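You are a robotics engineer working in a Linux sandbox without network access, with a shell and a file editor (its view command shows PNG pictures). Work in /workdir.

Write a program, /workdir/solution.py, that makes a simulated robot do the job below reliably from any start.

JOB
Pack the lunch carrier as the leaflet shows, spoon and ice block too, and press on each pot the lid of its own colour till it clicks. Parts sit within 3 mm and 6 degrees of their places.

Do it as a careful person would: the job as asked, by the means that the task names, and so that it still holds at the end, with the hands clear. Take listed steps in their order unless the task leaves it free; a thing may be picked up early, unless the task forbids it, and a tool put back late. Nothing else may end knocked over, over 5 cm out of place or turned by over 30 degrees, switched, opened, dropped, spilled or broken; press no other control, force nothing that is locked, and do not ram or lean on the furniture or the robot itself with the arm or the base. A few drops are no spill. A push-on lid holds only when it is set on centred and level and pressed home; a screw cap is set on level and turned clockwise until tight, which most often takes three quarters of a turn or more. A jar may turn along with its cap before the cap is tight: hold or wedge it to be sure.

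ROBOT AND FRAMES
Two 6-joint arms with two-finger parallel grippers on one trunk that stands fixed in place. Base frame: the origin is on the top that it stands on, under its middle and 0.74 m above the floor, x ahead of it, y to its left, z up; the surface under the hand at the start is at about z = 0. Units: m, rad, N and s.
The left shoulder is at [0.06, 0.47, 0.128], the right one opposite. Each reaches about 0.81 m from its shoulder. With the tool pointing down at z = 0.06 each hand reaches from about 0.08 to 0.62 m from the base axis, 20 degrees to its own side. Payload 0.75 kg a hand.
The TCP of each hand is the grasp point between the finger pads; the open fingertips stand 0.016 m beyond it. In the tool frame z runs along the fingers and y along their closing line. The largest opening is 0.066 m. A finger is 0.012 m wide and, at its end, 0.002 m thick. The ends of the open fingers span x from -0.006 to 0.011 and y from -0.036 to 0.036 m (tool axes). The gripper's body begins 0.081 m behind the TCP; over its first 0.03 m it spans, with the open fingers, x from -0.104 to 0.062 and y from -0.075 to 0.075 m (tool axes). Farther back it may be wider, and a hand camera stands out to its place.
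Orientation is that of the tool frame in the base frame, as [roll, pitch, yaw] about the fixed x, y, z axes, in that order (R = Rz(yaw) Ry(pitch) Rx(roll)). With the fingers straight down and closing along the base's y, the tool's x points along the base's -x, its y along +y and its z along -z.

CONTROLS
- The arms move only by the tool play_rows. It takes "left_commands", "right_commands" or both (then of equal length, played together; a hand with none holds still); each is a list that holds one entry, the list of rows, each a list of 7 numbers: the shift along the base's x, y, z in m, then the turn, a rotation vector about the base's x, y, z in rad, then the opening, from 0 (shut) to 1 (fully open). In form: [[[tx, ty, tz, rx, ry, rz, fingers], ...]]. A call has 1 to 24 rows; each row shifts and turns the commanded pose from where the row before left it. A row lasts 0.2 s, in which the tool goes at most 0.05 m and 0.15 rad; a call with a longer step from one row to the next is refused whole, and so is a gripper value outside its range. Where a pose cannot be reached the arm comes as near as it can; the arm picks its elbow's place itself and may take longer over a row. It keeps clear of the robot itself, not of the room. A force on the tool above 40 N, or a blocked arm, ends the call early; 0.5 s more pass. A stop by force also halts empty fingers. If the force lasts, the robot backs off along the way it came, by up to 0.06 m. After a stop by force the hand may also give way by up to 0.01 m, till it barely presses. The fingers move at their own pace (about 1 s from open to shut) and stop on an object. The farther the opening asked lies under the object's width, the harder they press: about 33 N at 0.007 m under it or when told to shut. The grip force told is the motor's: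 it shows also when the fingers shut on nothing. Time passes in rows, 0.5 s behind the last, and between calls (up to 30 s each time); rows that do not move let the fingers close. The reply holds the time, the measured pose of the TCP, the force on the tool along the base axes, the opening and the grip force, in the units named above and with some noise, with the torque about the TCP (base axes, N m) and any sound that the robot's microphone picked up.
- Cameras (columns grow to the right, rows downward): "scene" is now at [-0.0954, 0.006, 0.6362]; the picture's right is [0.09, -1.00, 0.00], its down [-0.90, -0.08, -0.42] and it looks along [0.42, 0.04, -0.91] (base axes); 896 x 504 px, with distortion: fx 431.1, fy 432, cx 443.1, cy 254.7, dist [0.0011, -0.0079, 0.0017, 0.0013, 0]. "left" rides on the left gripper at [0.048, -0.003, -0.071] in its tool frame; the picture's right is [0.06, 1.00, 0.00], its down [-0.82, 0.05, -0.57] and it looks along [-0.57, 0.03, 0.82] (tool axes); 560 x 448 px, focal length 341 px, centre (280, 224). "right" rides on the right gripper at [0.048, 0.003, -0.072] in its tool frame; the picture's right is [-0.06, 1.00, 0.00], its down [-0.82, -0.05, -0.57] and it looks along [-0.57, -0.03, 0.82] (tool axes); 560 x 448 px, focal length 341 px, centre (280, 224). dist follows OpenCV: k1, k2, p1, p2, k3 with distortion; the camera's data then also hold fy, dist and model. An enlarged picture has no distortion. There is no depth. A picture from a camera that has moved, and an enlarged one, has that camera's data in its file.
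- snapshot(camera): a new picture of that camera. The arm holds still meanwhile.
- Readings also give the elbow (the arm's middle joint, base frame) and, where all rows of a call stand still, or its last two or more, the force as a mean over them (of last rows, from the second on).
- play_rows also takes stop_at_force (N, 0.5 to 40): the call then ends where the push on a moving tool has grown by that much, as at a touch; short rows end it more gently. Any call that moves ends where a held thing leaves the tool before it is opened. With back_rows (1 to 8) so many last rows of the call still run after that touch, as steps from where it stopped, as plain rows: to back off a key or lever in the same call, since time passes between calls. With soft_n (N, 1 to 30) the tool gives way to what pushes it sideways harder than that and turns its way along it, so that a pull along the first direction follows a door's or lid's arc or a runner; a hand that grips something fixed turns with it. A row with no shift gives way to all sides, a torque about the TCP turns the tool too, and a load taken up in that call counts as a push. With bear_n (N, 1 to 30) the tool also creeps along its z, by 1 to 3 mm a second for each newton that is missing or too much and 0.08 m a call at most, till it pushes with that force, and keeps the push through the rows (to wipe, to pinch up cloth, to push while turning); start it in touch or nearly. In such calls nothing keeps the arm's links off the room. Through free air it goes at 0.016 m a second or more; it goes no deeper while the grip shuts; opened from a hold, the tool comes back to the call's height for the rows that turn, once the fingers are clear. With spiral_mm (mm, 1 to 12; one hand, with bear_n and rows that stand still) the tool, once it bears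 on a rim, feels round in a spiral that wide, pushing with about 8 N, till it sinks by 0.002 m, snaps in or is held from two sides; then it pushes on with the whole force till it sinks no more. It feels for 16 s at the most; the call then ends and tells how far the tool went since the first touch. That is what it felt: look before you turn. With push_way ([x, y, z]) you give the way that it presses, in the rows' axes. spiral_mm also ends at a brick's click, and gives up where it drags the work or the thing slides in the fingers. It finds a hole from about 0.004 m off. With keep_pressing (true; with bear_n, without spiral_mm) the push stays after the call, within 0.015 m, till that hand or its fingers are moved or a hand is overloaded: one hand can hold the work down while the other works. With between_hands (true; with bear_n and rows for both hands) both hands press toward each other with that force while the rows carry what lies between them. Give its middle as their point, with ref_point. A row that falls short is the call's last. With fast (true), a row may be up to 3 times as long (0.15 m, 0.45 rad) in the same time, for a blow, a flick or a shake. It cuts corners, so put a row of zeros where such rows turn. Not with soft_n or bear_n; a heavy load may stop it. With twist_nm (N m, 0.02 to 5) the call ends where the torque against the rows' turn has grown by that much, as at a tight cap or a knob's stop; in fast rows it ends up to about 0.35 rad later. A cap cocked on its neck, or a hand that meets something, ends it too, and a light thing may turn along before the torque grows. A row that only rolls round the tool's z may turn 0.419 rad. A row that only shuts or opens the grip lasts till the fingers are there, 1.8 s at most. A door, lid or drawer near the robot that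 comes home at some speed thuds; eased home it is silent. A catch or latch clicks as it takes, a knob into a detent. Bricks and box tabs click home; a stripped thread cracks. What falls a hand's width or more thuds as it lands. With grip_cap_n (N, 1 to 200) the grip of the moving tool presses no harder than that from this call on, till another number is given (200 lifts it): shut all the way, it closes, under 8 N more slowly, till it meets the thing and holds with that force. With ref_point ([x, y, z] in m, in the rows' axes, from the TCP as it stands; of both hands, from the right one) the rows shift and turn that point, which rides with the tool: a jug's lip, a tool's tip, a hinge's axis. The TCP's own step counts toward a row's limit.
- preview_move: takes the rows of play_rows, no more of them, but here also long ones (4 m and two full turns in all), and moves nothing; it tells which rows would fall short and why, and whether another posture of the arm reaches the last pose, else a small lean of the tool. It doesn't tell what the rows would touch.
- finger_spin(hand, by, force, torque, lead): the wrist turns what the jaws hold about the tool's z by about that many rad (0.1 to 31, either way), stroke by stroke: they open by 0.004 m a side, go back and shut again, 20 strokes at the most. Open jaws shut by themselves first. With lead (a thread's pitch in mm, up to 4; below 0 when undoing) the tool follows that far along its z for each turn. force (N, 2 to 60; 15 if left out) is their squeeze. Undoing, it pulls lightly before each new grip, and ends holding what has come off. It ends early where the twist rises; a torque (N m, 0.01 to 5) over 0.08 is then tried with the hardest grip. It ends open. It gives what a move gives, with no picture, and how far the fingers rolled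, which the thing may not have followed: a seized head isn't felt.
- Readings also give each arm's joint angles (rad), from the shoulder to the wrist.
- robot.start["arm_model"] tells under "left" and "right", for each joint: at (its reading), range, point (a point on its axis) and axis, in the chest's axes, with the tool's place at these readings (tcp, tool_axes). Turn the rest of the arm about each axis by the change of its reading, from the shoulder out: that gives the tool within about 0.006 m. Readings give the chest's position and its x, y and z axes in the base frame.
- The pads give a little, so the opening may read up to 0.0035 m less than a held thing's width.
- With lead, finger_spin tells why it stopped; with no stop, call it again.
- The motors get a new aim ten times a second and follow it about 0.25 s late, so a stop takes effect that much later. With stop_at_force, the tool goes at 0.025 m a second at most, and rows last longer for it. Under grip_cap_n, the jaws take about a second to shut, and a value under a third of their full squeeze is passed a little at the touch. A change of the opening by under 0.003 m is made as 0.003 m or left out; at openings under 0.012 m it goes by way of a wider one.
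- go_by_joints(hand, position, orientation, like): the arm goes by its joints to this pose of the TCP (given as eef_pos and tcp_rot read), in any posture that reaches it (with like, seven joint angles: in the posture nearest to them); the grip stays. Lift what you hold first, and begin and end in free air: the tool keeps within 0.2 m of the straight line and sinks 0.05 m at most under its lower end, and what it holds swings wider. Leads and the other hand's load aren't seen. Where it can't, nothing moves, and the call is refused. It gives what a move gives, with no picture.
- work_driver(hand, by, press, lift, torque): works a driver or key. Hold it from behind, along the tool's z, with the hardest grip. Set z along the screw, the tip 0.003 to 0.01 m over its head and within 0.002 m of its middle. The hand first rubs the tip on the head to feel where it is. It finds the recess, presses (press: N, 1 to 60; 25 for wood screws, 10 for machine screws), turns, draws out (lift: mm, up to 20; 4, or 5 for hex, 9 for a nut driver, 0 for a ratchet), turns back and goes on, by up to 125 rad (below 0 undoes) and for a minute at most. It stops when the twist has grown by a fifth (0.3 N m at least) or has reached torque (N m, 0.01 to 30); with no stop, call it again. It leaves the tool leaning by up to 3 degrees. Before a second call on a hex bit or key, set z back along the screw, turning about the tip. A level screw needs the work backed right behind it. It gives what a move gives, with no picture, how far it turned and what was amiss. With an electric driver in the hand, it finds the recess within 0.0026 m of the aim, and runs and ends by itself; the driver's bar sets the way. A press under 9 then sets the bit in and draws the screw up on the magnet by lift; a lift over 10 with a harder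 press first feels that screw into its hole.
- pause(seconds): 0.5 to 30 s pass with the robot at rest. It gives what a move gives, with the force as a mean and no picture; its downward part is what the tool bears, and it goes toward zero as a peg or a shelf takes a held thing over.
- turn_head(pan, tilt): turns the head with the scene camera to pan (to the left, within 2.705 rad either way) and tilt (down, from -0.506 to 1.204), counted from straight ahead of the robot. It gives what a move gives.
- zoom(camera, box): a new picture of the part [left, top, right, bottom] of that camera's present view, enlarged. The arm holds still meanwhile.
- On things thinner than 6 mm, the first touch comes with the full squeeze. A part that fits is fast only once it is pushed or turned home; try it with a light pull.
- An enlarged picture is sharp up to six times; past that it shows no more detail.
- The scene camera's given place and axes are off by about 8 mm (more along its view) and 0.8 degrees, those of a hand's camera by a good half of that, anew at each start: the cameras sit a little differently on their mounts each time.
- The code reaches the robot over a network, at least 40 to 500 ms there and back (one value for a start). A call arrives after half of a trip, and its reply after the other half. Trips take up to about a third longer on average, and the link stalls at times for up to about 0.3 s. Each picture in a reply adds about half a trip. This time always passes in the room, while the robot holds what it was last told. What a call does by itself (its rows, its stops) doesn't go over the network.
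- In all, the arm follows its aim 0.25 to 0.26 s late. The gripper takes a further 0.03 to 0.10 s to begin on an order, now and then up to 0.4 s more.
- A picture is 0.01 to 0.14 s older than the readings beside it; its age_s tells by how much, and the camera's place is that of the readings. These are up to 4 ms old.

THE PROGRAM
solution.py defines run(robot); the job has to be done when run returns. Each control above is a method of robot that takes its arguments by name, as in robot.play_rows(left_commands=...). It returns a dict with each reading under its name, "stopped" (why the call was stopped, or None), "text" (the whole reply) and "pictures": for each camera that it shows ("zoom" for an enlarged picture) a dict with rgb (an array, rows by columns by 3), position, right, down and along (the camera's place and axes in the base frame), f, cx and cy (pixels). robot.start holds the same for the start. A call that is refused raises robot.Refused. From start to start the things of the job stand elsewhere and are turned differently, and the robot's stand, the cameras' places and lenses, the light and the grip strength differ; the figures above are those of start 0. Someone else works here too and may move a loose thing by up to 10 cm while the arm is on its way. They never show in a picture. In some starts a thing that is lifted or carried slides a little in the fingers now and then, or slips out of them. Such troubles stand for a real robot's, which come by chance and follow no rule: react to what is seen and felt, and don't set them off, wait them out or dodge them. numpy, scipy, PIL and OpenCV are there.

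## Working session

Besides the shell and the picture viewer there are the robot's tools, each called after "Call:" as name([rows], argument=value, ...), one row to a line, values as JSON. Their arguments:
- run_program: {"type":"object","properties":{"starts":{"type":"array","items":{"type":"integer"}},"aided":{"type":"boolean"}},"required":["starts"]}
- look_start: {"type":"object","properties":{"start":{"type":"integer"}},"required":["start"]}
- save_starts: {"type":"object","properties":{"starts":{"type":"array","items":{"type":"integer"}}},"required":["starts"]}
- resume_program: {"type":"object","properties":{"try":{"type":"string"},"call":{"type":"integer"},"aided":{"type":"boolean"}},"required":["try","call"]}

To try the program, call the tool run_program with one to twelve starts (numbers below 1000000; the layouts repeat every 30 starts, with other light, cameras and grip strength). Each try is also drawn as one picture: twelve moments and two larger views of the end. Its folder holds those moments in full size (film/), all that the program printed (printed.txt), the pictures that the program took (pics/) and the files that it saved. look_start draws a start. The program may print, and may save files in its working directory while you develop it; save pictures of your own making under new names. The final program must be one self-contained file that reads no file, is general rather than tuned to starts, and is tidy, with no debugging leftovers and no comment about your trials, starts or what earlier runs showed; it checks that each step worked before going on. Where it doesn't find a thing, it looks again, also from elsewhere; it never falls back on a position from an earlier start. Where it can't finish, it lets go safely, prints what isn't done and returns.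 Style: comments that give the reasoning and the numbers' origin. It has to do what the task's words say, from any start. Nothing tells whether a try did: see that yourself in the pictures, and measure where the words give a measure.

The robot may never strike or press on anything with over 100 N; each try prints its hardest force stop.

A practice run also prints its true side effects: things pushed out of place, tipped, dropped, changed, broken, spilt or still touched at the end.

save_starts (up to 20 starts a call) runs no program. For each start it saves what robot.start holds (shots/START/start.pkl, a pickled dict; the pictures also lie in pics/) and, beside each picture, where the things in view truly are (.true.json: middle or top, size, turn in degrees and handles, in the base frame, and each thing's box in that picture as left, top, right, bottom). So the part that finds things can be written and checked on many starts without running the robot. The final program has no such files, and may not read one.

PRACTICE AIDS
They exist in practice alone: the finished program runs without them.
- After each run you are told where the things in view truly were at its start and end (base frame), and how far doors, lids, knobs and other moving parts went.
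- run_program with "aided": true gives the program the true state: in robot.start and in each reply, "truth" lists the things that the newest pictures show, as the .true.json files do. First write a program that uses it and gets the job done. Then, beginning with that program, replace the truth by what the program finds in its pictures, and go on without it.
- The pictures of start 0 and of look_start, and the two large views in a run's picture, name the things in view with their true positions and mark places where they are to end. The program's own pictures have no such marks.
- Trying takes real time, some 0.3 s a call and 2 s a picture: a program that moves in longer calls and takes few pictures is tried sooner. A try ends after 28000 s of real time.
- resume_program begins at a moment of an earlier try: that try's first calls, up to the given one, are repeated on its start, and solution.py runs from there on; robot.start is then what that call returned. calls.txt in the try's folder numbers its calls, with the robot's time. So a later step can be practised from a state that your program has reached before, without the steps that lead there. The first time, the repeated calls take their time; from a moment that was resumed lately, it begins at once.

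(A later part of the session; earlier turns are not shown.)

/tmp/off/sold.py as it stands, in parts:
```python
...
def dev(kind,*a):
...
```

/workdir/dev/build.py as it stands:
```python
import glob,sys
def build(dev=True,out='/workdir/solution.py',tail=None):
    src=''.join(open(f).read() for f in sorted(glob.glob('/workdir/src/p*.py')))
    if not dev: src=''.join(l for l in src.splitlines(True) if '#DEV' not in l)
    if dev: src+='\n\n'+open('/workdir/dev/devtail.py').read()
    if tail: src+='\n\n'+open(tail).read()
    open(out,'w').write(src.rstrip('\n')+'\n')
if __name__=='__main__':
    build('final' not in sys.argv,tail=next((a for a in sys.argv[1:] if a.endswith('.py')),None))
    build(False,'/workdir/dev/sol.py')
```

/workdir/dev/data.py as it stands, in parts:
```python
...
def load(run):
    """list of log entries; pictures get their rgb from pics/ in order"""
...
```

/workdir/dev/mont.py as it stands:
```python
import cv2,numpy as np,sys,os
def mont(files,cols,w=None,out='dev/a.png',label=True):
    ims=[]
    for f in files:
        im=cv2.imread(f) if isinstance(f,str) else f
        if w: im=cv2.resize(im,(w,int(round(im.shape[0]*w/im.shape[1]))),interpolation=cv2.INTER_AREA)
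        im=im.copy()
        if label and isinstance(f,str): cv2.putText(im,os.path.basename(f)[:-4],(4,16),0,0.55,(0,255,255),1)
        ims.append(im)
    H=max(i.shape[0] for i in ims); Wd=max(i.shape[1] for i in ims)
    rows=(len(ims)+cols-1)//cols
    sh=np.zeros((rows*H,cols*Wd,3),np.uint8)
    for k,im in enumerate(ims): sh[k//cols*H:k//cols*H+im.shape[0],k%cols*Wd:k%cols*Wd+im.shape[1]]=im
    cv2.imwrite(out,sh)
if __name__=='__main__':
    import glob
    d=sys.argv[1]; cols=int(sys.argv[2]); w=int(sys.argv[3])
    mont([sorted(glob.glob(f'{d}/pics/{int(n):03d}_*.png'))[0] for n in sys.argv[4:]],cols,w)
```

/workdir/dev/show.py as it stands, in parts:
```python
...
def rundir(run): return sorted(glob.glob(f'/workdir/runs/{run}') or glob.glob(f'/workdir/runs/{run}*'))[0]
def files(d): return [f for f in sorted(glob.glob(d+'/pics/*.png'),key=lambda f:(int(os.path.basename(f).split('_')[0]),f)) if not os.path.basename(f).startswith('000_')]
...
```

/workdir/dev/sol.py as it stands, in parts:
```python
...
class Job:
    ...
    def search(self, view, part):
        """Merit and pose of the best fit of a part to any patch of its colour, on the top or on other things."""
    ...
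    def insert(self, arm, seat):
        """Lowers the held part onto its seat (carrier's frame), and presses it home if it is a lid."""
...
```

```bash
cd /workdir; python dev/show2.py 3 560 031_243:77,78,79,80,81,82,83,85,97; cat src/p1_shapes.py
```

```text
# ---------------------------------------------------------------- shapes

# All sizes were measured by fitting these shapes to close-up pictures. A shape's origin is the
# middle of its underside. An outline is that of a convex set of points; its cue tells what changes
# across it, `seen` which of its points can be seen from where, and `solid` which solid it lies on.
# A faint one counts for little where it is missed.
Outline = namedtuple('Outline', 'points cue seen solid faint', defaults=(None, 0, False))
Box = namedtuple('Box', 'pose half')
Shape = namedtuple('Shape', 'outlines solids')


def box(hx, hy, z0, z1, x=0.0, y=0.0):
    return Box(flat(x, y, 0, (z0 + z1) / 2), np.array([hx, hy, (z1 - z0) / 2]))


def placed(T, solids):
    return [Box(T @ b.pose, b.half) for b in solids]


def grid(xs, ys, zs=(0,)):
    return np.array(list(product(xs, ys, zs)), float)


def ring(hx, hy, z, radius=0.0, x=0.0, y=0.0):
    """Points round a level rectangle with rounded corners."""
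    arc = np.linspace(0, np.pi / 2, 5 if radius else 1)
    return np.array([[x + sx * (hx - radius) + radius * np.cos(a), y + sy * (hy - radius) + radius * np.sin(a), z]
                     for k, (sx, sy) in enumerate(((1, 1), (-1, 1), (-1, -1), (1, -1)))
                     for a in arc + k * np.pi / 2])


def block(hx, hy, z0, z1, radius, top_edge, bottom_edge):
    """Points of a block with rounded corners and edges."""
    rings = []
    for a in np.linspace(0, np.pi / 2, 4):
        for edge, z, inward in ((top_edge, z1, -1), (bottom_edge, z0, 1)):
            inset, depth = edge * (1 - np.cos(a)), edge * (1 - np.sin(a))
            rings.append(ring(hx - inset, hy - inset, z + inward * depth, max(radius - inset, 0)))
    return np.unique(np.vstack(rings), axis=0)


def through(points, eye, z, half):
    """Whether the rays from an eye above a pot to these points pass through a square at height z."""
    crossing = eye + (points - eye) * ((z - eye[2]) / (points[:, 2] - eye[2]))[:, None]
    return (np.abs(crossing[:, :2]) < half).all(axis=1) & (eye[2] > 0.044)


def pot_shape():
    """A clear pot shows full colour only in the food, seen through its mouth, and in its band."""
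    food, mouth, band = 0.0363, 0.0439, 0.02516
    outlines = [Outline(block(0.02374, 0.02374, 0.02, food, 0.005, 0.0046, 0.0046), 'colour',
                        lambda X, eye: through(X, eye, mouth, 0.0241) & (X[:, 2] > 0.03)),
                Outline(ring(0.0243, 0.0243, mouth, 0.0062), 'colour',
                        lambda X, eye: through(X, eye, food - 0.003, 0.0234))]
    for side in range(4):
        R = rz(side * np.pi / 2)
        face = np.array([[band, y, z] for y in (-band, band) for z in (0.01976, 0.0286)]) @ R.T
        outlines.append(Outline(face, 'colour', lambda X, eye, normal=R[:, 0]:
                                (eye - X) @ normal > 0.1 * np.linalg.norm(eye - X, axis=1), faint=True))
    return Shape(outlines, [box(0.025, 0.025, 0, 0.044)])


def finger_shape(width):
    """Both fingers as the hand's camera sees them, in the tool frame."""
    finger = np.array([[0.0145, 0.0153, -0.014], [0.0085, 0.0002, 0.0176],
                       [-0.0015, -0.0001, 0.0168], [-0.0129, 0.0031, -0.014]]) + [0, width / 2, 0]
    return Shape([Outline(finger * [1, side, 1], 'finger', lambda X, eye: X[:, 2] > -0.0139) for side in (1, -1)], [])


# The carrier's x runs to the right and its y upward in the leaflet's view from above.
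PLATE_TOP, RIM_TOP = 0.0105, 0.0258
WELLS = [(-0.08, 0.061), (0.0, 0.061), (0.08, 0.061), (-0.08, -0.019), (0.0, -0.019), (0.08, -0.019)]
ICE_WELL = 5
SPOON_SEAT = flat(0.0195, -0.083, 0, 0.0185)    # handle's middle in the two cradles, bowl toward -x


def carrier_shape(filled=()):
    outlines = [Outline(block(0.125, 0.102, 0, PLATE_TOP, 0.018, 0.0022, 0.0022), 'plate')]
    solids = [box(0.125, 0.102, 0, PLATE_TOP)]
    for k, (x, y) in enumerate(WELLS):
        hy = 0.017 if k == ICE_WELL else 0.03
        outlines.append(Outline(ring(0.03, hy, RIM_TOP, 0, x, y), 'rim', None, len(solids)))
        if k not in filled:
            # The foot of the chamfer shows as an edge only on walls that face the eye.
            def facing(X, eye, middle=np.array([x, y]), half=np.array([0.026, hy - 0.004])):
                outward = np.trunc((X[:, :2] - middle) / half * 1.001)
                return ((eye - X)[:, :2] * outward).sum(axis=1) < 0.7 * (eye - X)[:, 2]
            outlines.append(Outline(ring(0.026, hy - 0.004, 0.0234, 0, x, y), 'hole', facing, len(solids)))
        solids.append(box(0.03, hy, PLATE_TOP, RIM_TOP, x, y))
    cradles = [box(hx, 0.012, PLATE_TOP, 0.027, x, -0.083) for hx, x in ((0.004, -0.012), (0.0113, 0.0593))]
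    return Shape(outlines, solids + cradles)


SHAPES = {
    'pot': pot_shape(),
    'lid': Shape([Outline(block(0.0279, 0.0279, 0, 0.0134, 0.0009, 0.0019, 0.0001), 'colour')],
                 [box(0.028, 0.028, 0, 0.0134)]),
    'ice block': Shape([Outline(block(0.0248, 0.012, 0, 0.0596, 0.0027, 0.0024, 0.0024), 'colour')],
                       [box(0.025, 0.012, 0, 0.064)]),
    # The spoon's origin is under the middle of its handle; neck and bowl are white and lie toward -x.
    'spoon': Shape([Outline(block(0.045, 0.00705, 0, 0.012, 0.0037, 0.004, 0.004), 'colour')],
                   [box(0.045, 0.007, 0, 0.012), box(0.026, 0.012, 0, 0.012, -0.071)]),
}
# However a pot has tumbled, its clear wall shows greyer than the wood. That edge is too soft for fine work.
TUMBLED = dict(SHAPES, pot=SHAPES['pot']._replace(outlines=SHAPES['pot'].outlines + [
    Outline(block(0.025, 0.025, 0, 0.044, 0.0062, 0.0003, 0.005), 'plate', faint=True)]))
SYMMETRY = {'pot': 4, 'lid': 4, 'ice block': 2, 'spoon': 1}
FACES = [np.eye(3), rx(np.pi / 2), rx(np.pi), rx(-np.pi / 2), ry(-np.pi / 2), ry(np.pi / 2)]
# How a part can come to lie on the top, upright first; and halfway between, leaning on other things.
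RESTS = {'pot': FACES[:3], 'lid': FACES[:3], 'ice block': FACES[:2] + FACES[-1:], 'spoon': FACES[:1]}
LEANS = {'pot': [rx(0.8), rx(2.35)], 'lid': [rx(0.8), rx(2.35)],
         'ice block': [rx(0.8), ry(0.8), rx(0.8) @ ry(np.pi / 2)], 'spoon': []}


def upright(T):
    return lean_of(T) < np.pi / 4


def resting(kind, T):
    """A frame under the middle of a part at pose T, its z along the part's most nearly vertical
    axis, given in the part's frame; and the part's half sizes along its axes."""
    body, R = SHAPES[kind].solids[0], max(FACES, key=lambda R: T[2, :3] @ R[:, 2])
    half = np.abs(R.T) @ body.half
    return body.pose @ pose(R, -half[2] * R[:, 2]), half


def corners(shape):
    """Points on the upper and lower face of a shape's solids."""
    return np.vstack([apply(b.pose, grid((-1, -0.5, 0, 0.5, 1), (-1, 0, 1), (-1, 1)) * b.half) for b in shape.solids])


CORNERS = {kind: corners(shape) for kind, shape in SHAPES.items()}


def heights(kind, T):
    return apply(T, CORNERS[kind])[:, 2]


def landed(kind, R):
    """The pose of a part turned by R, with its middle over the origin and its lowest point at height 0."""
    middle = R @ SHAPES[kind].solids[0].pose[:3, 3]
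    return pose(R, -np.r_[middle[:2], heights(kind, pose(R)).min()])


def perched(kind, T):
    """Whether a part at pose T lies on other things, and not flat on the top."""
    under = T @ resting(kind, T)[0]
    return under[2, 3] > 0.006 or lean_of(under) > 0.08


# The leaflet is a 0.42 x 0.3 m board that leans back; its origin is the middle of its lower edge.
BOARD = pose(rx(np.radians(60.4)), (0, 0, 0.004))
LEAFLET = Shape([Outline(apply(BOARD, ring(0.21, 0.15, 0, 0, 0, 0.15)), 'plate', lambda X, eye: X[:, 2] < 0.08)],
                placed(BOARD, [box(0.21, 0.15, -0.01, 0, 0, 0.15)]) + [box(0.21, 0.085, 0, 0.02, 0, 0.11)])
# Where its view from above shows the five pots, on the board, in the order of WELLS.
PLAN = [(0.1218, 0.0858), (0.1508, 0.0858), (0.1799, 0.0858), (0.1218, 0.0566), (0.1508, 0.0566)]

# Hue and the half-width of its range (degrees), wide enough for the cameras' colour casts.
HUES = {'red': (1, 10), 'orange': (26, 10), 'yellow': (51, 11), 'green': (98, 24),
        'purple': (276, 30), 'blue': (207, 18), 'pink': (343, 13)}
# Saturation of the bare food, to a tenth in any light. Behind a pot's wall it is under two thirds of that.
FOOD_TINT = {'red': 0.68, 'orange': 0.76, 'yellow': 0.78, 'green': 0.59, 'purple': 0.46}
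POT_COLOURS = tuple(FOOD_TINT)
```

View /workdir/dev/a.png

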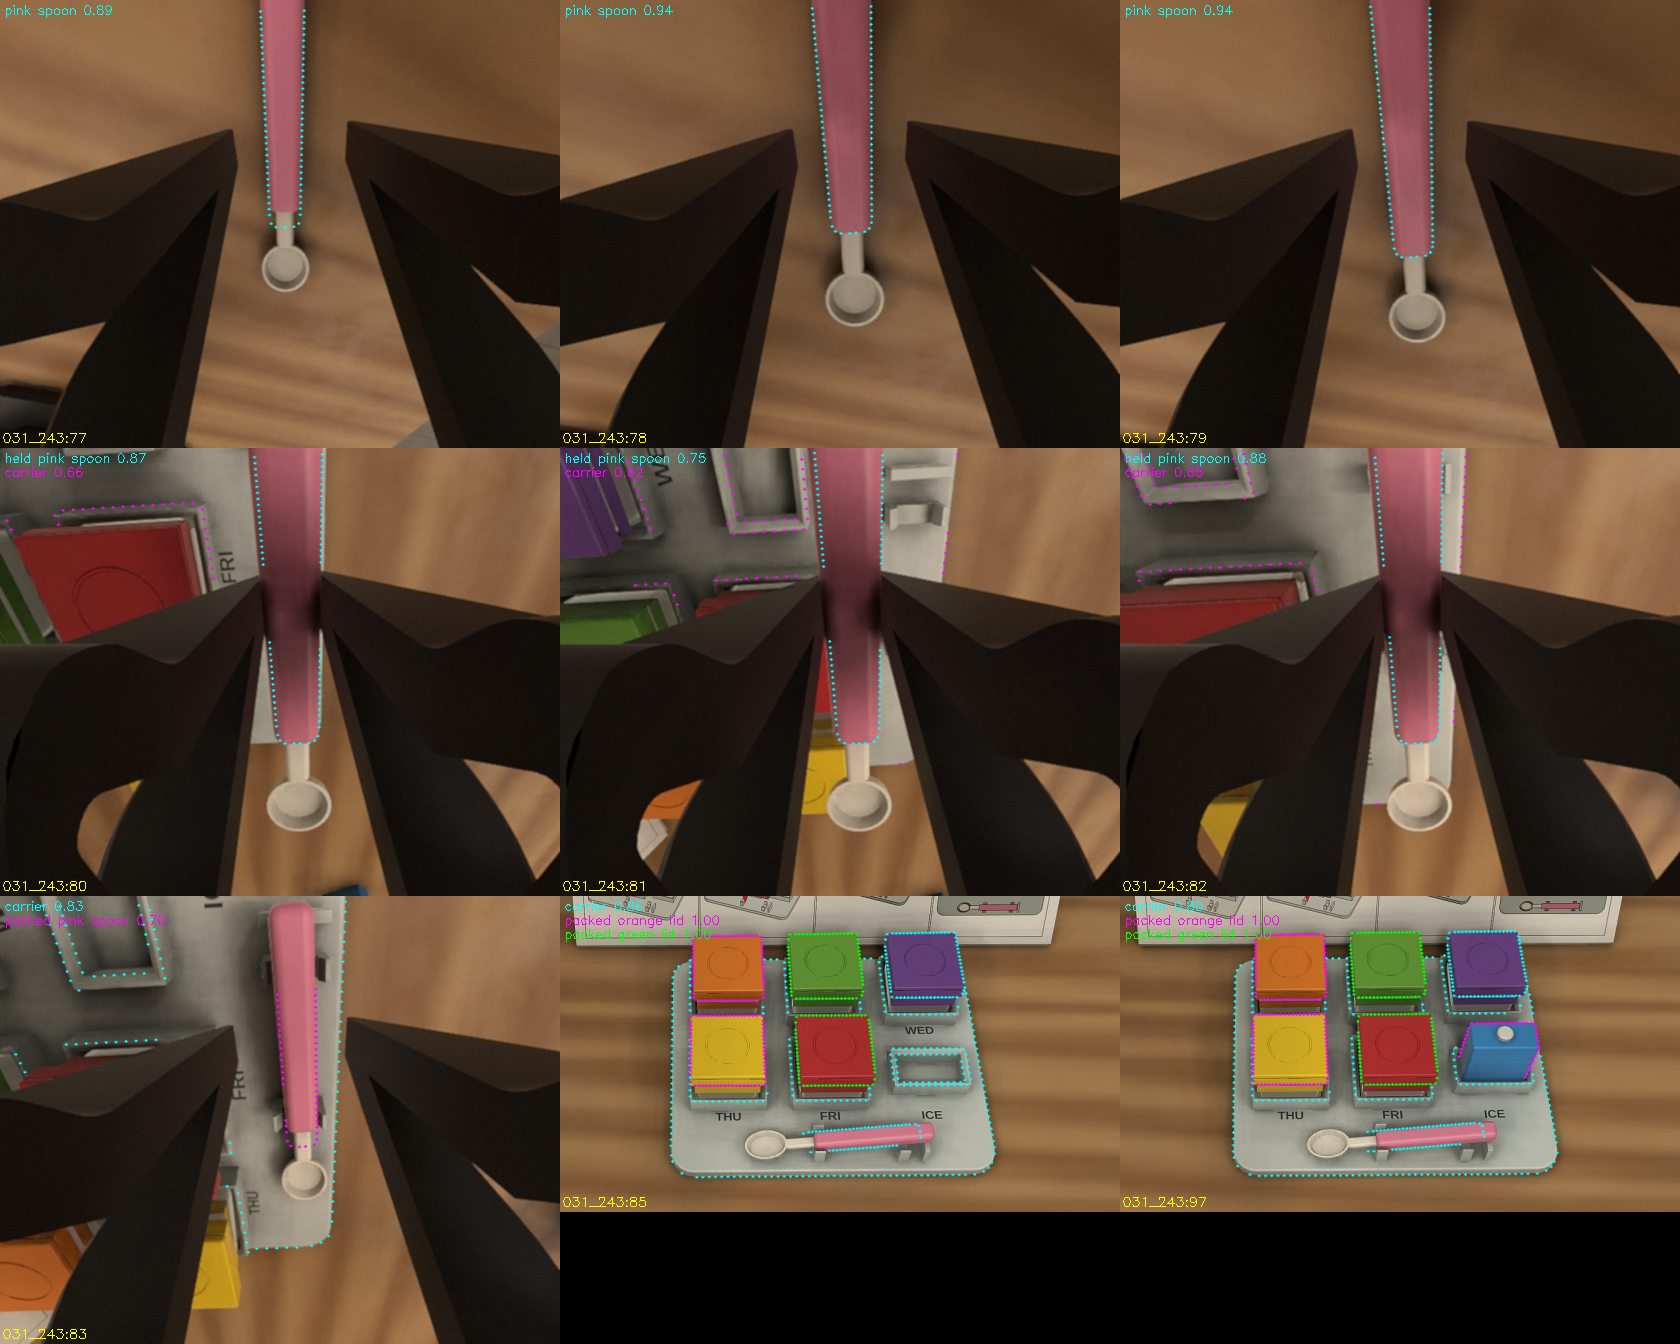

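```bash
cd /workdir; cat src/p2_vision.py
```

```text
# ---------------------------------------------------------------- fitting shapes to pictures

def despeckled(mask, size=3):
    return cv2.morphologyEx(np.uint8(mask), cv2.MORPH_OPEN, np.ones((size, size)))


class View:
    """A picture without distortion, and what in it is hidden by the robot."""

    def __init__(self, camera, picture, width=None):
        self.camera, self.f = camera, picture['f']
        self.centre = np.array([picture['cx'], picture['cy']]) - 0.5
        rgb = picture['rgb']
        if 'dist' in picture:
            lens = np.array([[self.f, 0, picture['cx']], [0, picture['fy'], picture['cy']], [0, 0, 1]])
            ideal = lens.copy()
            ideal[1, 1] = self.f
            rgb = cv2.undistort(rgb, lens, np.array(picture['dist']), None, ideal)
        self.rgb = cv2.GaussianBlur(rgb.astype(np.float32), (0, 0), 0.7)
        self.size = np.array(rgb.shape[1::-1])
        U, _, V = np.linalg.svd(np.array([picture['right'], picture['down'], picture['along']]).T)
        self.read_pose, self.width = pose(U @ V, picture['position']), width
        # The robot is near black and without colour; shaded purple is as dark, but coloured.
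        top = self.rgb.max(axis=2)
        self.hidden = cv2.dilate(despeckled((top < 50) & (top - self.rgb.min(axis=2) < 14), 5), np.ones((9, 9)))

    def hide_fingers(self, mount):
        """Lit fingers are not black enough to be told by that. They widen on out of the picture."""
        for finger in finger_shape(self.width).outlines:
            polygon = self.pixels(apply(inv(mount), finger.points))
            polygon[[0, 3]] += 8 * (polygon[[0, 3]] - polygon[[1, 2]])
            cv2.fillConvexPoly(self.hidden, np.int32(polygon), 1)
            cv2.polylines(self.hidden, [np.int32(polygon)], True, 1, 9)

    def without(self, solids):
        """The same view with all lines of sight to these boxes (camera's frame) left out."""
        view = copy(self)
        view.hidden = self.hidden.copy()
        for solid in solids:
            points = apply(solid.pose, list(product((-1, 1), repeat=3)) * (solid.half + 0.0015))
            if points[:, 2].min() > 0.01:
                cv2.fillConvexPoly(view.hidden, cv2.convexHull(np.int32(self.pixels(points))), 1)
        return view

    def without_edges(self, points):
        """The same view with 1.5 mm round these points (camera's frame) left out."""
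        view = copy(self)
        view.hidden = self.hidden.copy()
        for (column, row), depth in zip(self.pixels(points), points[:, 2]):
            cv2.circle(view.hidden, (int(column), int(row)), 2 + int(0.0015 * self.f / depth), 1, -1)
        return view

    def pixels(self, points):
        """Pixels of points given in the camera's frame."""
        return points[..., :2] / np.maximum(points[..., 2:], 1e-3) * self.f + self.centre

    def clear(self, pixels, border=4):
        """Whether these pixels lie in the picture and are not covered by the robot."""
        inside = ((pixels > border) & (pixels < self.size - 1 - border)).all(axis=-1)
        column, row = np.moveaxis(np.clip(pixels, 0, self.size - 1).astype(int), -1, 0)
        return inside & (self.hidden[row, column] == 0)

    def sample(self, pixels, image=None):
        table = np.float32(pixels).reshape(-1, pixels.shape[-2], 2)
        image = self.rgb if image is None else image
        values = cv2.remap(image, table, None, cv2.INTER_LINEAR, borderMode=cv2.BORDER_REPLICATE)
        return values.reshape(pixels.shape[:-1] + values.shape[2:])

    def on_plane(self, camera_pose, pixel, z):
        ray = camera_pose[:3, :3] @ np.r_[(pixel - self.centre) / self.f, 1]
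        return camera_pose[:3, 3] + ray * (z - camera_pose[2, 3]) / min(ray[2], -1e-3)


def tint(rgb, colour):
    """Saturation where the hue is that of this colour; damped in the dark, where hue is noise."""
    hsv = cv2.cvtColor(rgb, cv2.COLOR_RGB2HSV)
    hue, width = HUES[colour]
    match = np.clip(3 - 2 * np.abs(wrap(hsv[..., 0] - hue, 360)) / width, 0, 1)
    return match * hsv[..., 1] * hsv[..., 2] / (hsv[..., 2] + 12)


def greyness(rgb):
    """Near 0 on the carrier and the leaflet, below -0.25 on the wooden top."""
    return (rgb[..., 2] - rgb[..., 0]) / (rgb[..., 2] + rgb[..., 0] + 10)


def edge_offsets(view, pixels, normals, cue, reach):
    """How far along each outward normal the edge with this cue lies (pixels; nan where none)."""
    steps = np.arange(-reach - 3, reach + 4)
    line = pixels[:, None] + steps[:, None] * normals[:, None]
    aside = normals[:, None, ::-1] * [-1, 1]
    rgb = (view.sample(line - aside) + view.sample(line) + view.sample(line + aside)) / 3
    usable = True
    if cue in HUES:
        # The tint tells which edge is meant, but it saturates early: the full colour locates it.
        level, least, plenty = tint(rgb, cue), 0.1, 0.3
        slope = np.linalg.norm(rgb[:, 3:-1] - rgb[:, 1:-3], axis=2)
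        drop = level[:, 1:-5] - level[:, 5:-1]
    else:
        if cue == 'finger':
            level, least, plenty = -rgb.max(axis=2), 12, 40
            usable = level[:, :-6] > -100
        elif cue == 'plate':
            level, least, plenty = greyness(rgb), 0.033, 0.07
        else:
            level, least, plenty = np.log(rgb.mean(axis=2) + 5) * (1 if cue == 'rim' else -1), 0.035, 0.2
        slope = level[:, 1:-3] - level[:, 3:-1]
        drop = slope[:, 1:-1]
    if cue != 'finger':
        usable = view.clear(line[:, 3:-3], 0)
    peak = (slope[:, 1:-1] >= slope[:, :-2]) & (slope[:, 1:-1] >= slope[:, 2:]) & (drop > least) & usable
    merit = peak * np.minimum(drop, plenty) * np.exp(-(steps[3:-3] / reach) ** 2)
    rows, best = np.arange(len(pixels)), merit.argmax(axis=1)
    before, at, after = slope[rows, best], slope[rows, best + 1], slope[rows, best + 2]
    offsets = best - reach + 0.5 * (before - after) / np.minimum(before - 2 * at + after, -1e-6)
    return np.where(merit[rows, best] > 0, offsets, np.nan)


def silhouette(view, points, spacing):
    """Evenly spaced points (camera frame) on the outline of a convex set, and outward normals."""
    ahead, behind = points[points[:, 2] > 0.02], points[points[:, 2] <= 0.02][:, None]
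    cut = behind + (ahead - behind) * (0.02 - behind[..., 2:]) / (ahead - behind)[..., 2:]
    points = np.vstack([ahead, cut.reshape(-1, 3)])
    if len(points) < 3:
        return np.zeros((0, 3)), np.zeros((0, 2))
    hull = points[cv2.convexHull(np.float32(view.pixels(points)), returnPoints=False)[:, 0]]
    following = np.roll(hull, -1, axis=0)
    sides = view.pixels(following) - view.pixels(hull)
    lengths = np.linalg.norm(sides, axis=1) + 1e-9
    ends = np.cumsum(lengths)
    run = np.arange(spacing / 2, ends[-1], spacing)
    k = np.searchsorted(ends, run)
    left = ends[k] - run
    keep = (lengths[k] < 12) | ((left > 3) & (lengths[k] - left > 3))      # blur rounds sharp corners
    k, t = k[keep], (1 - left / lengths[k])[keep]
    t = t * hull[k, 2] / (t * hull[k, 2] + (1 - t) * following[k, 2])      # evenly spaced in the picture
    return hull[k] + (following - hull)[k] * t[:, None], sides[k, ::-1] * [1, -1] / lengths[k, None]


def blocked(points, solid):
    """Whether a box lies between the camera and these points (all in the camera's frame)."""
    eye, rays = inv(solid.pose)[:3, 3], points @ solid.pose[:3, :3] + 1e-9
    a, b = (-solid.half - 0.001 - eye) / rays, (solid.half + 0.001 - eye) / rays
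    enter, leave = np.minimum(a, b).max(axis=1), np.maximum(a, b).min(axis=1)
    return (enter < leave) & (leave > 0) & (enter < 1 - 0.003 / points[:, 2])


# A member is a shape of some colour at a pose within the group that is fitted as one.
Member = namedtuple('Member', 'shape colour pose', defaults=(None, np.eye(4)))


class Fit(namedtuple('Fit', 'pose share count info pull')):
    """pose: group in the camera's frame. share and count: of the outline points that should be seen,
    those found. info and pull: what the edges say about a twist of the pose, as normal equations."""

    @property
    def merit(self):
        """A small outline that is all found beats a large one that chance edges fill in part."""
        return self.count * self.share ** 2


NO_FIT = Fit(np.eye(4), 0.0, 0, np.zeros((6, 6)), np.zeros(6))


def visible_outline(view, members, M, blockers):
    """Points (group's frame), normals, cues and faintness of all that should be seen of a group at pose M."""
    found, solids = [], []
    for member in members:
        T = M @ member.pose
        back = inv(T)
        for outline in member.shape.outlines:
            points, normals = silhouette(view, apply(T, outline.points), 3 if outline.cue == 'colour' else 5)
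            keep = view.clear(view.pixels(points)) | (outline.cue == 'finger')
            if outline.seen:
                keep[keep] = outline.seen(apply(back, points[keep]), back[:3, 3])
            cue = member.colour if outline.cue == 'colour' else outline.cue
            labels = (np.full(keep.sum(), label) for label in (cue, outline.faint, len(solids) + outline.solid))
            found.append((points[keep], normals[keep], *labels))
        solids += placed(T, member.shape.solids)
    points, normals, cues, faint, owners = (np.concatenate(column) for column in zip(*found))
    keep = np.ones(len(points), bool)
    for k, solid in enumerate(solids + blockers):
        keep &= (owners == k) | ~blocked(points, solid)
    return apply(inv(M), points[keep]), normals[keep], cues[keep], faint[keep]


def edge_jacobian(view, M, points, normals):
    """Pixels that each outline point moves along its normal per unit twist of the pose."""
    seen = apply(M, points)
    way = np.c_[normals, -(normals * seen[:, :2]).sum(axis=1) / seen[:, 2]] * view.f / seen[:, 2:] @ M[:3, :3]
    return np.c_[way, np.cross(points, way)]


def fit(view, members, expected, doubt, blockers=(), start=None):
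    """Pose of a group from its edges, given where it is expected and the covariance of that.
    The search along the normals begins as wide as the doubt demands and then narrows."""
    M, stiffness, reach = expected if start is None else start, np.linalg.inv(doubt), None
    for _ in range(12):
        points, normals, cues, faint = visible_outline(view, members, M, list(blockers))
        if len(points) < 8:
            return NO_FIT
        J = edge_jacobian(view, M, points, normals)
        last = reach == 3
        if reach is None:
            reach = int(np.clip(2 * np.sqrt(((J @ doubt) * J).sum(axis=1).mean()), 4, 45))
        else:
            reach = max(3, int(reach * 0.65))
        pixels, offsets = view.pixels(apply(M, points)), np.zeros(len(points))
        for cue in set(cues):
            offsets[cues == cue] = edge_offsets(view, pixels[cues == cue], normals[cues == cue], cue, reach)
        found = np.isfinite(offsets)
        due = np.where(found | ~faint, 1, 0.25).sum()
        targets = (pixels + offsets[:, None] * normals)[found]
        points, normals, cues = points[found], normals[found], cues[found]
        # An edge is good to about half a pixel plus 0.15 mm of shape error, and as neighbouring
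        # points share their errors, many count for no more than about fifty.
        noise = 0.5 + 0.00015 * view.f / apply(M, points)[:, 2]
        for scale in (reach / 2, reach / 4, reach / 6):
            misses = ((targets - view.pixels(apply(M, points))) * normals).sum(axis=1)
            J = edge_jacobian(view, M, points, normals)
            weights = 1 / (np.maximum(noise, scale) ** 2 + misses ** 2) / (1 + due / 50)
            info, pull = J.T * weights @ J, J.T * weights @ misses
            step = np.linalg.solve(info + stiffness, pull - stiffness @ untwist(inv(expected) @ M))
            M = M @ twist(step)
        if last:
            break
    # A coloured part's shaded side fades into its shadow; but little else could pass for its edge.
    count = int((np.abs(misses - J @ step) < np.where(np.isin(cues, list(HUES)), 2.0, 1.2) * noise).sum())
    return Fit(M, count / max(due, 1), count, info, pull - info @ step)


def best_fit(view, members, expected, doubt, blockers=(), tries=1, enough=0.8):
    """As fit, but if little is found, begun anew from poses scattered as the doubt allows."""
    scatter = np.random.default_rng(0).multivariate_normal(np.zeros(6), doubt, tries)
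    best = fit(view, members, expected, doubt, blockers)
    for shift in scatter[1:]:
        if best.share >= enough:
            break
        other = fit(view, members, expected, doubt, blockers, expected @ twist(shift))
        best = max(best, other, key=lambda f: f.count * f.share)
    return best
```

```bash
cd /workdir; for d in runs/028_* runs/031_*; do echo "$(basename $d) $(grep -E 'fit held pink' $d/dev.txt | head -3 | sed -E 's/.*pic[0-9]+ //' | tr '\n' '|') $(grep -E '\] packed pink' $d/dev.txt | sed -E 's/.*spoon//')"; done | cut -c1-230; cat dev/off.py
```

```text
028_start222 0.99 n136 d [ 0.5  0.  -0.4] [ 0 -5  0]|1.00 n149 d [-0.4  0.  -0.4] [0 6 0]|0.90 n135 d [-0.3  0.1 -0.3] [0 3 0]|  [  0.8  -0.3  -0.8  -0.5 -15.1  -3.4]
028_start223 0.92 n123 d [ 4.  -0.1 -2.4] [  0 -90   0]|0.91 n136 d [ 0.2 -0.  -1. ] [ 0 -2 -1]|0.93 n139 d [ 0.4 -0.  -0.7] [ 0 -6 -1]|  [-0.9  0.3  0.  -1.4 -3.9  3.5]
028_start224 0.97 n143 d [-0.2  0.  -0.8] [0 3 0]|0.95 n140 d [-0.3  0.  -0.4] [0 3 0]|0.99 n145 d [-0.2 -0.  -0.3] [ 0  0 -1]|  [ 0.   1.  -0.5 -2.  -8.3  3.2]
028_start225 0.87 n130 d [-0.1 -0.  -0.6] [ 0  2 -3]|0.89 n132 d [-2.6 -0.  -2.1] [ 0 -7 -3]|0.99 n148 d [0.1 0.  0.1] [ 0 -1  0]|  [  1.1   0.3  -0.9   1.  -14.6   6.2]
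028_start226 1.00 n157 d [-0.2 -0.  -0.5] [0 3 2]|0.89 n140 d [-0.2  0.  -0.4] [0 4 0]|1.00 n156 d [-0.2 -0.  -0.3] [0 2 0]|  [-0.6 -0.  -0.5  0.2 -9.2 -0.9]
028_start227 1.00 n143 d [-0.3 -0.  -0.8] [ 0  3 -1]|0.90 n130 d [-0.2  0.1 -0.2] [ 0  2 -1]|1.00 n145 d [-0.2 -0.  -0.4] [ 0  1 -1]|  [-1.   0.6 -2.1 -3.3  3.6 -8. ]
028_start228 1.00 n146 d [-0.4 -0.  -0.7] [ 0  1 -1]|1.00 n147 d [-0.2  0.  -0.3] [0 2 0]|1.00 n147 d [-0.  -0.  -0.2] [ 0  1 -1]|  [  1.2   0.5  -1.   -2.2 -16.6   0.2]
028_start229 0.71 n107 d [-0.2 -0.  -0.6] [ 0  4 -1]|0.94 n137 d [-0.3  0.  -0.4] [0 4 0]|0.91 n137 d [-1.3  0.  -1.1] [ 0 -1 -1]|  [ 0.3  0.1 -1.3 -2.6 -5.4  5.9]
028_start230 0.99 n148 d [ 0.1  0.  -0.4] [ 0 -2 -2]|0.97 n146 d [ 0.1 -0.  -0.2] [ 0  0 -1]|1.00 n150 d [ 0.2  0.  -0.3] [ 0 -2 -1]|  [ 1.4 -0.2 -1.1 -2.1  0.8 -4.2]
028_start231 0.83 n133 d [-0.2  0.  -0. ] [ 0  2 -2]|0.91 n144 d [-0.1 -0.  -0.2] [ 0  0 -1]|0.85 n135 d [-0.   0.   0.1] [ 0  0 -1]|  [  1.   -0.3  -0.9   2.3 -29.4   4. ]
028_start232 0.69 n102 d [-0.1 -0.1 -0.1] [ 0  0 -3]|0.87 n130 d [-0.3 -0.  -0.5] [ 0  2 -2]|0.80 n117 d [-0.2  0.  -0.2] [ 0  2 -1]|  [  1.3   1.   -0.4  -2.1 -24.4   7.9]
028_start233 0.99 n140 d [-0.5 -0.  -0.4] [0 4 1]|1.00 n142 d [-0.4  0.  -0.4] [0 4 1]|1.00 n141 d [-0.3  0.  -0.3] [0 2 0]|  [-0.   1.3 -0.5 -3.3 -9.7  0.2]
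031_start234 0.98 n162 d [-0.4  0.  -0.4] [0 1 0]|0.99 n164 d [ 0.2 -0.  -0. ] [0 3 1]|1.00 n166 d [-0.1  0.  -0.1] [0 1 0]|  [-0.5 -0.5 -0.3 -0.8 -0.   0.9]
031_start235 0.99 n139 d [ 0.8  0.1 -0.4] [ 0 -3 -2]|0.96 n150 d [-0.3  0.1 -0.6] [0 2 2]|0.91 n141 d [-0.5  0.  -0.5] [0 3 3]|  [ -0.2   1.2  -0.2  -4.  -14.   -1.3]
031_start236 0.99 n140 d [ 0.   0.1 -0.5] [0 0 1]|0.94 n135 d [ 0.1 -0.1 -0.2] [ 0 -1 -4]|0.92 n134 d [-0.3 -0.  -0.4] [ 0  3 -2]|  [-0.6  0.7 -1.4  2.9  1.6  0.6]
031_start237 0.96 n123 d [-0.6 -0.  -2.5] [  0 -37   1]|0.90 n117 d [-0.1  0.  -0.2] [ 0  2 -1]|0.96 n124 d [-0. -0. -0.] [ 0 -1  0]|  [-0.8  0.6  0.3 -2.6  4.  -7.3]
031_start238 0.84 n89 d [ 0.2  0.  -0.2] [ 0 -1  1]|0.93 n100 d [ 0.1  0.  -0.3] [0 1 1]|0.93 n99 d [ 0.3 -0.  -0. ] [ 0 -4 -1]|  [-0.7 -0.5 -1.1  1.5 -3.   1.7]
031_start239 0.91 n117 d [ 2.4 -0.   0.7] [ 1 12  6]|0.88 n114 d [0. 0. 0.] [0 0 0]|0.92 n119 d [-0.   0.  -0.1] [ 0  0 -1]|  [-0.  -0.  -0.6 -1.3 -2.9  2.6]
031_start240 0.92 n137 d [-0.2 -0.  -0.5] [ 0  6 -3]|0.93 n140 d [-0.1  0.  -0.2] [ 0  3 -2]|0.99 n148 d [-0.1  0.  -0.2] [ 0  2 -1]|  [  1.1   0.4  -0.3   0.7 -14.8   2.4]
031_start241 0.95 n130 d [-0.5 -0.  -0.3] [ 0  4 -2]|0.98 n137 d [-0.5  0.  -0.4] [ 0  5 -2]|0.99 n137 d [-0.5 -0.  -0.4] [ 0  4 -1]|  [ 0.3  0.5 -0.4 -0.3 -7.1  2.1]
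031_start242 1.00 n151 d [ 0.3  0.1 -0.7] [ 0 -4  0]|0.99 n156 d [-0.4  0.  -0.8] [0 7 2]|0.93 n148 d [-0.3 -0.  -0.5] [0 5 1]|  [  1.3   0.1  -0.   -1.7 -18.6   2.3]
031_start243 0.87 n130 d [-9.9 -0.7 -7.8] [ 0 29 -9]|0.75 n113 d [-0.2 -0.1 -0.1] [ 0 -1  0]|0.88 n134 d [-0.2 -0.  -0.2] [0 0 1]|  [ 0.5  0.  -1.5  2.5 35.1 11.3]
031_start244 1.00 n162 d [-0.4  0.  -0.1] [0 4 4]|1.00 n162 d [-0.2 -0.  -0.2] [0 3 2]|  [  0.6   0.5  -0.8  -0.1 -15.1   3.6]
031_start245 1.00 n146 d [-0.4 -0.  -0.7] [ 0  6 -2]|1.00 n147 d [-0.4  0.  -0.5] [ 0  5 -1]|1.00 n147 d [-0.3  0.  -0.4] [ 0  2 -1]|  [  0.7   1.   -0.4  -2.1 -13.3   5.4]
"""offline access to logged views with the job's state"""
import sys,os; sys.path.insert(0,'/workdir/dev')
import build; os.makedirs('/tmp/off',exist_ok=True); build.build(True,'/tmp/off/sold.py'); os.chdir('/tmp/off'); sys.path.insert(0,'/tmp/off')
import sold; from sold import *
import pickle,cv2
from show import rundir,files
from mont import mont
class Run:
    def __init__(s,name):
        s.name=name; s.d=rundir(name); s.L=pickle.load(open(s.d+'/log.pkl','rb')); s.fs=files(s.d)
        s.views={e[2]:e for e in s.L if e[0]=='view'}; s.fits={}
        for e in s.L:
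            if e[0]=='fit': s.fits.setdefault(e[3],[]).append(e)
        s.calls={e[1]:e for e in s.L if e[0]=='call'}
    def truth(s,k):
        T=s.calls[s.views[k][1]][4].get('truth') or []
        return {t['name']:t for t in (T['things'] if isinstance(T,dict) else T)}
    def at(s,k):
        _,n,pic,cam,meta,width,state=s.views[k]
        class R: start=next((e[2] for e in s.L if e[0]=='start0'),s.L[0][2])
        j=restore(Job(R()),state); sold._PIC[0]=k
        v=View(cam,dict(meta,rgb=cv2.imread(s.fs[k-1])[...,::-1].copy()),width)
        if cam!='scene': v.hide_fingers(j.calibration.mount(cam))
        sold._LOG.clear(); return j,v
def lastfits(): return [e for e in sold._LOG if e[0]=='fit']
def draw(v,w=420,text=''):
    im=np.uint8(np.clip(v.rgb,0,255))[...,::-1].copy(); sc=w/im.shape[1]; im=cv2.resize(im,None,fx=sc,fy=sc,interpolation=cv2.INTER_AREA); last={e[2]:e for e in lastfits()}
    for j,e in enumerate(last.values()):
        col=[(255,255,0),(255,0,255),(0,255,0)][j%3]
        for p in e[4][::2]:
            if np.abs(p).max()<5000: cv2.circle(im,tuple(np.round(((p+.5)*sc-.5)*16).astype(int)),12,col,-1,cv2.LINE_AA,4)
        if j<4: cv2.putText(im,f'{e[2]} {e[5]:.2f}',(34,14+14*j),0,.42,col,1)
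    cv2.putText(im,str(v.pic),(2,14),0,.45,(0,255,255),1); cv2.putText(im,text,(2,im.shape[0]-6),0,.45,(0,255,255),1); return im
def show(ims,cols=4): mont(ims,cols,out='/workdir/dev/a.png')
```

```bash
cd /workdir; python - <<'E'
import glob,re,numpy as np
rows=[]
for f in sorted(glob.glob('runs/02[1-9]_*/dev.txt')+glob.glob('runs/03*/dev.txt')):
    tilt=None
    for l in open(f):
        if 'MOVE' in l:
            m=re.search(r'(left|right) (\S+) (\S+)',l); tilt=m.group(3)
        m=re.search(r'fit held (.*) pic(\d+) (\S+) n(\d+) d \[(.*?)\] \[(.*?)\]',l)
        if m:
            d=np.array(m.group(5).split(),float); r=np.array(m.group(6).split(),float)
            if np.linalg.norm(d)>2.5 or np.linalg.norm(r)>35: rows.append((m.group(1).split()[-1],f.split('/')[1],m.group(2),m.group(3),tilt,d.tolist(),r.tolist()))
for r in sorted(rows): print(*r)
E
```

```text
block 021_start124 80 1.00 -8 [0.4, -0.0, -2.9] [1.0, -8.0, -3.0]
block 021_start127 84 1.00 0 [0.1, 0.1, -7.8] [2.0, -10.0, -1.0]
block 021_start130 106 0.94 0 [0.3, -0.3, -5.1] [-2.0, 16.0, -4.0]
block 026_start2 136 1.00 -90 [-0.3, 3.6, -2.4] [162.0, 9.0, -5.0]
block 026_start3 399 0.99 0 [-10.9, -4.0, 6.3] [-112.0, 195.0, -3.0]
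block 026_start6 101 0.86 -82 [-0.1, -0.1, 2.2] [-71.0, 0.0, -2.0]
block 026_start7 110 0.98 0 [0.8, 0.2, -6.7] [1.0, -12.0, -1.0]
block 028_start223 89 0.91 -22 [0.0, 0.2, -2.6] [1.0, 0.0, -2.0]
block 031_start244 123 1.00 -8 [0.8, -0.2, -5.5] [-4.0, -44.0, -2.0]
lid 021_start122 53 0.88 0 [-2.0, 0.2, -1.1] [5.0, -63.0, -7.0]
lid 021_start122 54 0.99 0 [2.1, -0.0, 1.3] [-3.0, 42.0, 12.0]
lid 021_start122 58 0.87 0 [-0.0, -0.6, -1.1] [52.0, 2.0, 0.0]
lid 021_start124 56 0.79 -8 [-0.0, -0.2, -5.9] [-36.0, 1.0, 1.0]
lid 021_start125 50 0.98 -8 [-0.3, -0.0, -4.0] [0.0, 31.0, -3.0]
lid 021_start125 63 0.77 -15 [-0.2, -0.4, -0.2] [-58.0, 6.0, 0.0]
lid 021_start125 71 0.99 8 [0.2, -0.2, -5.2] [15.0, -2.0, -2.0]
lid 021_start126 133 0.81 0 [0.1, -0.2, -4.5] [-20.0, 1.0, 0.0]
lid 021_start127 43 0.80 0 [0.0, 0.2, -6.7] [30.0, -1.0, -1.0]
lid 021_start130 59 0.60 22 [3.6, 0.3, -6.3] [6.0, -9.0, 7.0]
lid 021_start130 62 0.69 22 [0.7, -0.0, -0.1] [8.0, -133.0, 4.0]
lid 021_start130 80 0.80 0 [-0.1, 0.0, -3.7] [-2.0, 14.0, -1.0]
lid 021_start131 63 0.94 0 [-0.2, -0.1, -0.8] [-1.0, 45.0, -2.0]
lid 025_start11 55 0.80 None [-0.1, 2.5, -6.9] [291.0, -1.0, -2.0]
lid 025_start8 63 0.75 None [-0.0, -0.3, -1.1] [-63.0, 3.0, -3.0]
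lid 026_start1 119 0.80 -8 [0.6, -0.1, -5.4] [2.0, -26.0, 2.0]
lid 026_start1 121 0.99 -8 [0.2, 0.1, -4.0] [0.0, -21.0, 0.0]
lid 026_start1 60 1.00 -31 [-0.0, 8.7, 0.6] [-32.0, -4.0, -1.0]
lid 026_start5 76 0.99 8 [0.0, 1.7, -6.4] [-33.0, -2.0, -1.0]
lid 026_start7 90 0.99 0 [0.3, 0.0, -4.7] [3.0, -9.0, 1.0]
lid 026_start7 91 0.88 0 [1.5, -0.2, -1.1] [-2.0, 55.0, -6.0]
lid 027_start2 162 0.87 0 [0.2, -2.0, -1.2] [55.0, -1.0, 8.0]
lid 027_start2 163 0.96 0 [-0.3, 2.0, 1.1] [-54.0, 4.0, -10.0]
lid 027_start5 75 1.00 -8 [-3.2, -0.1, -0.2] [0.0, -4.0, 2.0]
lid 027_start5 90 0.98 38 [0.1, -4.4, -2.7] [36.0, -5.0, -1.0]
lid 027_start9 58 0.97 0 [0.0, 0.1, -6.1] [3.0, 0.0, 0.0]
lid 027_start9 68 0.77 0 [-0.1, 0.3, -4.3] [27.0, -4.0, 7.0]
lid 028_start223 57 0.95 0 [-0.0, 0.1, -3.8] [0.0, 11.0, -4.0]
lid 028_start224 45 0.79 8 [-0.2, -0.1, -5.2] [-3.0, 8.0, -3.0]
lid 028_start224 57 0.84 0 [-0.1, 0.0, -1.1] [-1.0, 53.0, -1.0]
lid 028_start224 68 0.75 0 [0.1, -0.3, -6.6] [0.0, -24.0, -2.0]
lid 028_start225 53 0.96 0 [-0.5, -0.1, -1.2] [-3.0, 38.0, -3.0]
lid 028_start227 51 0.86 0 [1.2, 0.1, -0.6] [2.0, 47.0, 1.0]
lid 028_start228 56 0.86 0 [1.5, 0.1, -1.4] [-2.0, 62.0, -3.0]
lid 028_start231 55 0.79 0 [0.7, -0.4, -0.9] [-5.0, 40.0, 2.0]
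lid 028_start232 51 0.82 0 [1.1, 0.1, -1.0] [7.0, 68.0, 7.0]
lid 028_start233 48 0.75 0 [-0.4, 0.1, -0.1] [5.0, 85.0, -1.0]
lid 030_start22 89 0.76 0 [0.2, 0.1, -0.8] [-1.0, 37.0, -1.0]
lid 031_start234 58 0.88 0 [0.5, -0.0, -0.8] [-2.0, 63.0, 1.0]
lid 031_start237 43 0.79 0 [-0.2, -0.0, -3.0] [-1.0, -1.0, 1.0]
lid 031_start237 70 1.00 15 [1.0, -0.1, -0.0] [-1.0, -116.0, 1.0]
lid 031_start239 66 0.96 0 [0.0, -0.1, -3.0] [11.0, 1.0, 0.0]
lid 031_start240 54 0.80 -8 [-1.5, -0.0, 0.3] [-8.0, 164.0, 0.0]
lid 031_start241 61 0.79 0 [-0.0, 1.7, -4.3] [6.0, 2.0, -2.0]
lid 031_start242 58 0.90 0 [0.1, -1.1, -0.8] [40.0, 0.0, 1.0]
lid 031_start244 108 0.80 0 [-0.3, 0.0, -4.7] [0.0, 14.0, -2.0]
lid 031_start244 51 0.96 -75 [-5.3, -0.0, 3.8] [1.0, 100.0, 1.0]
pot 021_start124 13 0.96 0 [-0.2, -0.8, -3.8] [-20.0, -3.0, 3.0]
pot 021_start124 18 0.98 -15 [0.2, -0.2, -6.6] [-25.0, -2.0, -1.0]
pot 021_start125 33 0.99 8 [0.2, 0.4, -6.1] [-10.0, 1.0, 0.0]
pot 021_start126 104 0.72 0 [-0.0, 1.9, -4.9] [22.0, 0.0, 0.0]
pot 021_start126 108 0.68 0 [-0.4, 0.1, 0.4] [-59.0, 1.0, -3.0]
pot 021_start126 112 0.69 0 [-0.1, -1.8, 0.0] [-53.0, -1.0, 3.0]
pot 021_start126 13 0.97 0 [-0.8, -0.3, -17.6] [0.0, 19.0, 6.0]
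pot 021_start126 42 0.76 0 [-1.1, 0.7, 3.1] [0.0, -34.0, 2.0]
pot 021_start126 55 0.73 0 [-0.1, 0.3, 3.0] [-1.0, -19.0, 7.0]
pot 021_start126 69 0.66 0 [-0.6, -0.0, 3.4] [-35.0, -1.0, 3.0]
pot 021_start126 75 0.72 0 [1.0, -1.2, -0.6] [-36.0, -5.0, 5.0]
pot 021_start126 82 0.65 0 [-0.5, 0.1, 3.2] [-18.0, -2.0, 0.0]
pot 021_start126 88 0.71 0 [1.3, -1.6, -0.9] [-49.0, -12.0, 16.0]
pot 021_start126 95 0.73 0 [0.0, -1.5, 3.6] [-110.0, -3.0, -2.0]
pot 021_start126 98 0.73 0 [-0.0, -2.3, 1.5] [-160.0, -1.0, 1.0]
pot 021_start127 12 0.97 -15 [0.2, 0.2, -7.8] [1.0, -33.0, 0.0]
pot 021_start128 17 1.00 -8 [-0.5, -0.2, -4.3] [-1.0, 12.0, 3.0]
pot 021_start129 21 0.98 0 [-1.5, 0.3, -10.7] [-1.0, 64.0, -1.0]
pot 021_start131 39 1.00 0 [-0.9, -0.3, -5.1] [1.0, 11.0, 2.0]
pot 025_start11 12 0.63 None [0.3, -2.6, -1.0] [-15.0, -8.0, 5.0]
pot 025_start11 26 0.64 None [2.1, -15.0, -7.0] [-271.0, 1.0, 8.0]
pot 025_start11 36 0.56 None [-0.1, -2.9, -30.2] [40.0, 10.0, 2.0]
pot 025_start22 12 0.47 None [-0.0, 2.6, 6.4] [58.0, -5.0, 2.0]
pot 025_start22 29 0.66 None [-1.9, 10.3, -5.9] [182.0, 1.0, 9.0]
pot 025_start8 25 0.29 None [-3.0, 1.2, -24.6] [-21.0, -105.0, -11.0]
pot 025_start8 37 0.47 None [3.3, 0.1, 0.7] [-5.0, -83.0, -8.0]
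pot 025_start8 47 0.72 None [0.6, 1.9, -29.0] [107.0, 0.0, 11.0]
pot 026_start1 8 0.92 8 [0.1, 0.9, -2.5] [20.0, 6.0, -11.0]
pot 026_start1 9 0.97 8 [-0.4, -1.6, -1.3] [-37.0, 0.0, 6.0]
pot 026_start7 15 0.98 8 [-3.5, -0.5, 0.0] [-9.0, 147.0, 27.0]
pot 027_start10 24 0.95 0 [0.1, 1.7, 2.6] [79.0, 7.0, 2.0]
pot 027_start2 18 0.99 15 [0.1, -0.2, -2.6] [32.0, 1.0, -6.0]
pot 027_start5 48 0.99 -8 [-2.7, 0.1, 1.2] [-4.0, 111.0, 4.0]
pot 027_start8 13 1.00 8 [0.2, -1.9, -2.2] [7.0, 1.0, -4.0]
pot 027_start9 8 0.98 0 [-0.1, 0.4, -3.9] [3.0, -2.0, 4.0]
pot 028_start223 13 0.99 -15 [-0.1, 0.6, -3.6] [15.0, 2.0, 1.0]
pot 028_start224 14 0.99 -8 [-0.2, 1.9, -6.1] [73.0, 2.0, 0.0]
pot 028_start230 21 0.98 8 [0.9, -0.2, -2.5] [0.0, 12.0, -2.0]
pot 028_start231 35 0.97 8 [0.1, 0.9, -0.8] [37.0, -4.0, 12.0]
pot 028_start233 9 0.96 15 [0.1, -1.3, -2.2] [7.0, 1.0, 7.0]
pot 029_start126 13 0.62 -38 [-12.1, -0.0, -10.4] [-1.0, 418.0, 4.0]
pot 031_start234 13 0.94 15 [0.2, 0.3, -2.7] [14.0, 3.0, -1.0]
pot 031_start236 30 1.00 22 [-0.9, -0.6, -2.3] [0.0, 6.0, 0.0]
pot 031_start244 22 0.91 15 [0.2, 0.7, -5.7] [-30.0, -1.0, 2.0]
pot 031_start244 32 0.99 -8 [-0.2, 0.6, -5.8] [63.0, 1.0, 1.0]
pot 031_start244 33 1.00 -8 [0.1, 1.5, -6.3] [53.0, -1.0, -1.0]
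spoon 021_start122 81 0.99 0 [-1.5, -0.1, -2.9] [0.0, 11.0, 1.0]
spoon 021_start131 81 1.00 0 [1.9, 0.0, -3.3] [0.0, -93.0, 2.0]
spoon 026_start7 98 1.00 0 [3.8, 0.1, -3.7] [0.0, -46.0, 1.0]
spoon 027_start8 175 0.86 -30 [7.0, -0.6, -0.7] [0.0, -51.0, -5.0]
spoon 028_start223 75 0.92 -22 [4.0, -0.1, -2.4] [0.0, -90.0, 0.0]
spoon 028_start225 73 0.89 0 [-2.6, -0.0, -2.1] [0.0, -7.0, -3.0]
spoon 031_start237 77 0.96 -8 [-0.6, -0.0, -2.5] [0.0, -37.0, 1.0]
spoon 031_start243 80 0.87 0 [-9.9, -0.7, -7.8] [0.0, 29.0, -9.0]
```

```bash
cd /workdir; python - <<'E'
import sys; sys.path.insert(0,'/workdir/dev')
import cv2,numpy as np,pickle
from show import rundir,files
ims=[]
for run,k in (('031_start243',80),('031_start243',82),('031_start242',None),('028_start223',None)):
    d=rundir(run); L=pickle.load(open(d+'/log.pkl','rb')); fs=files(d)
    e=[e for e in L if e[0]=='fit' and e[2]=='held pink spoon' and (k is None or e[3]==k)][0]
    im=cv2.imread(fs[e[3]-1])[:,210:370]; s=2.6; im=cv2.resize(im,None,fx=s,fy=s,interpolation=cv2.INTER_CUBIC)
    for p in e[4][::2]: cv2.circle(im,tuple(np.round(((p+.5-[210,0])*s-.5)*16).astype(int)),14,(255,255,0),-1,cv2.LINE_AA,4)
    ims.append(im)
cv2.imwrite('dev/a.png',np.hstack(ims))
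E
```

```text
(no output)
```

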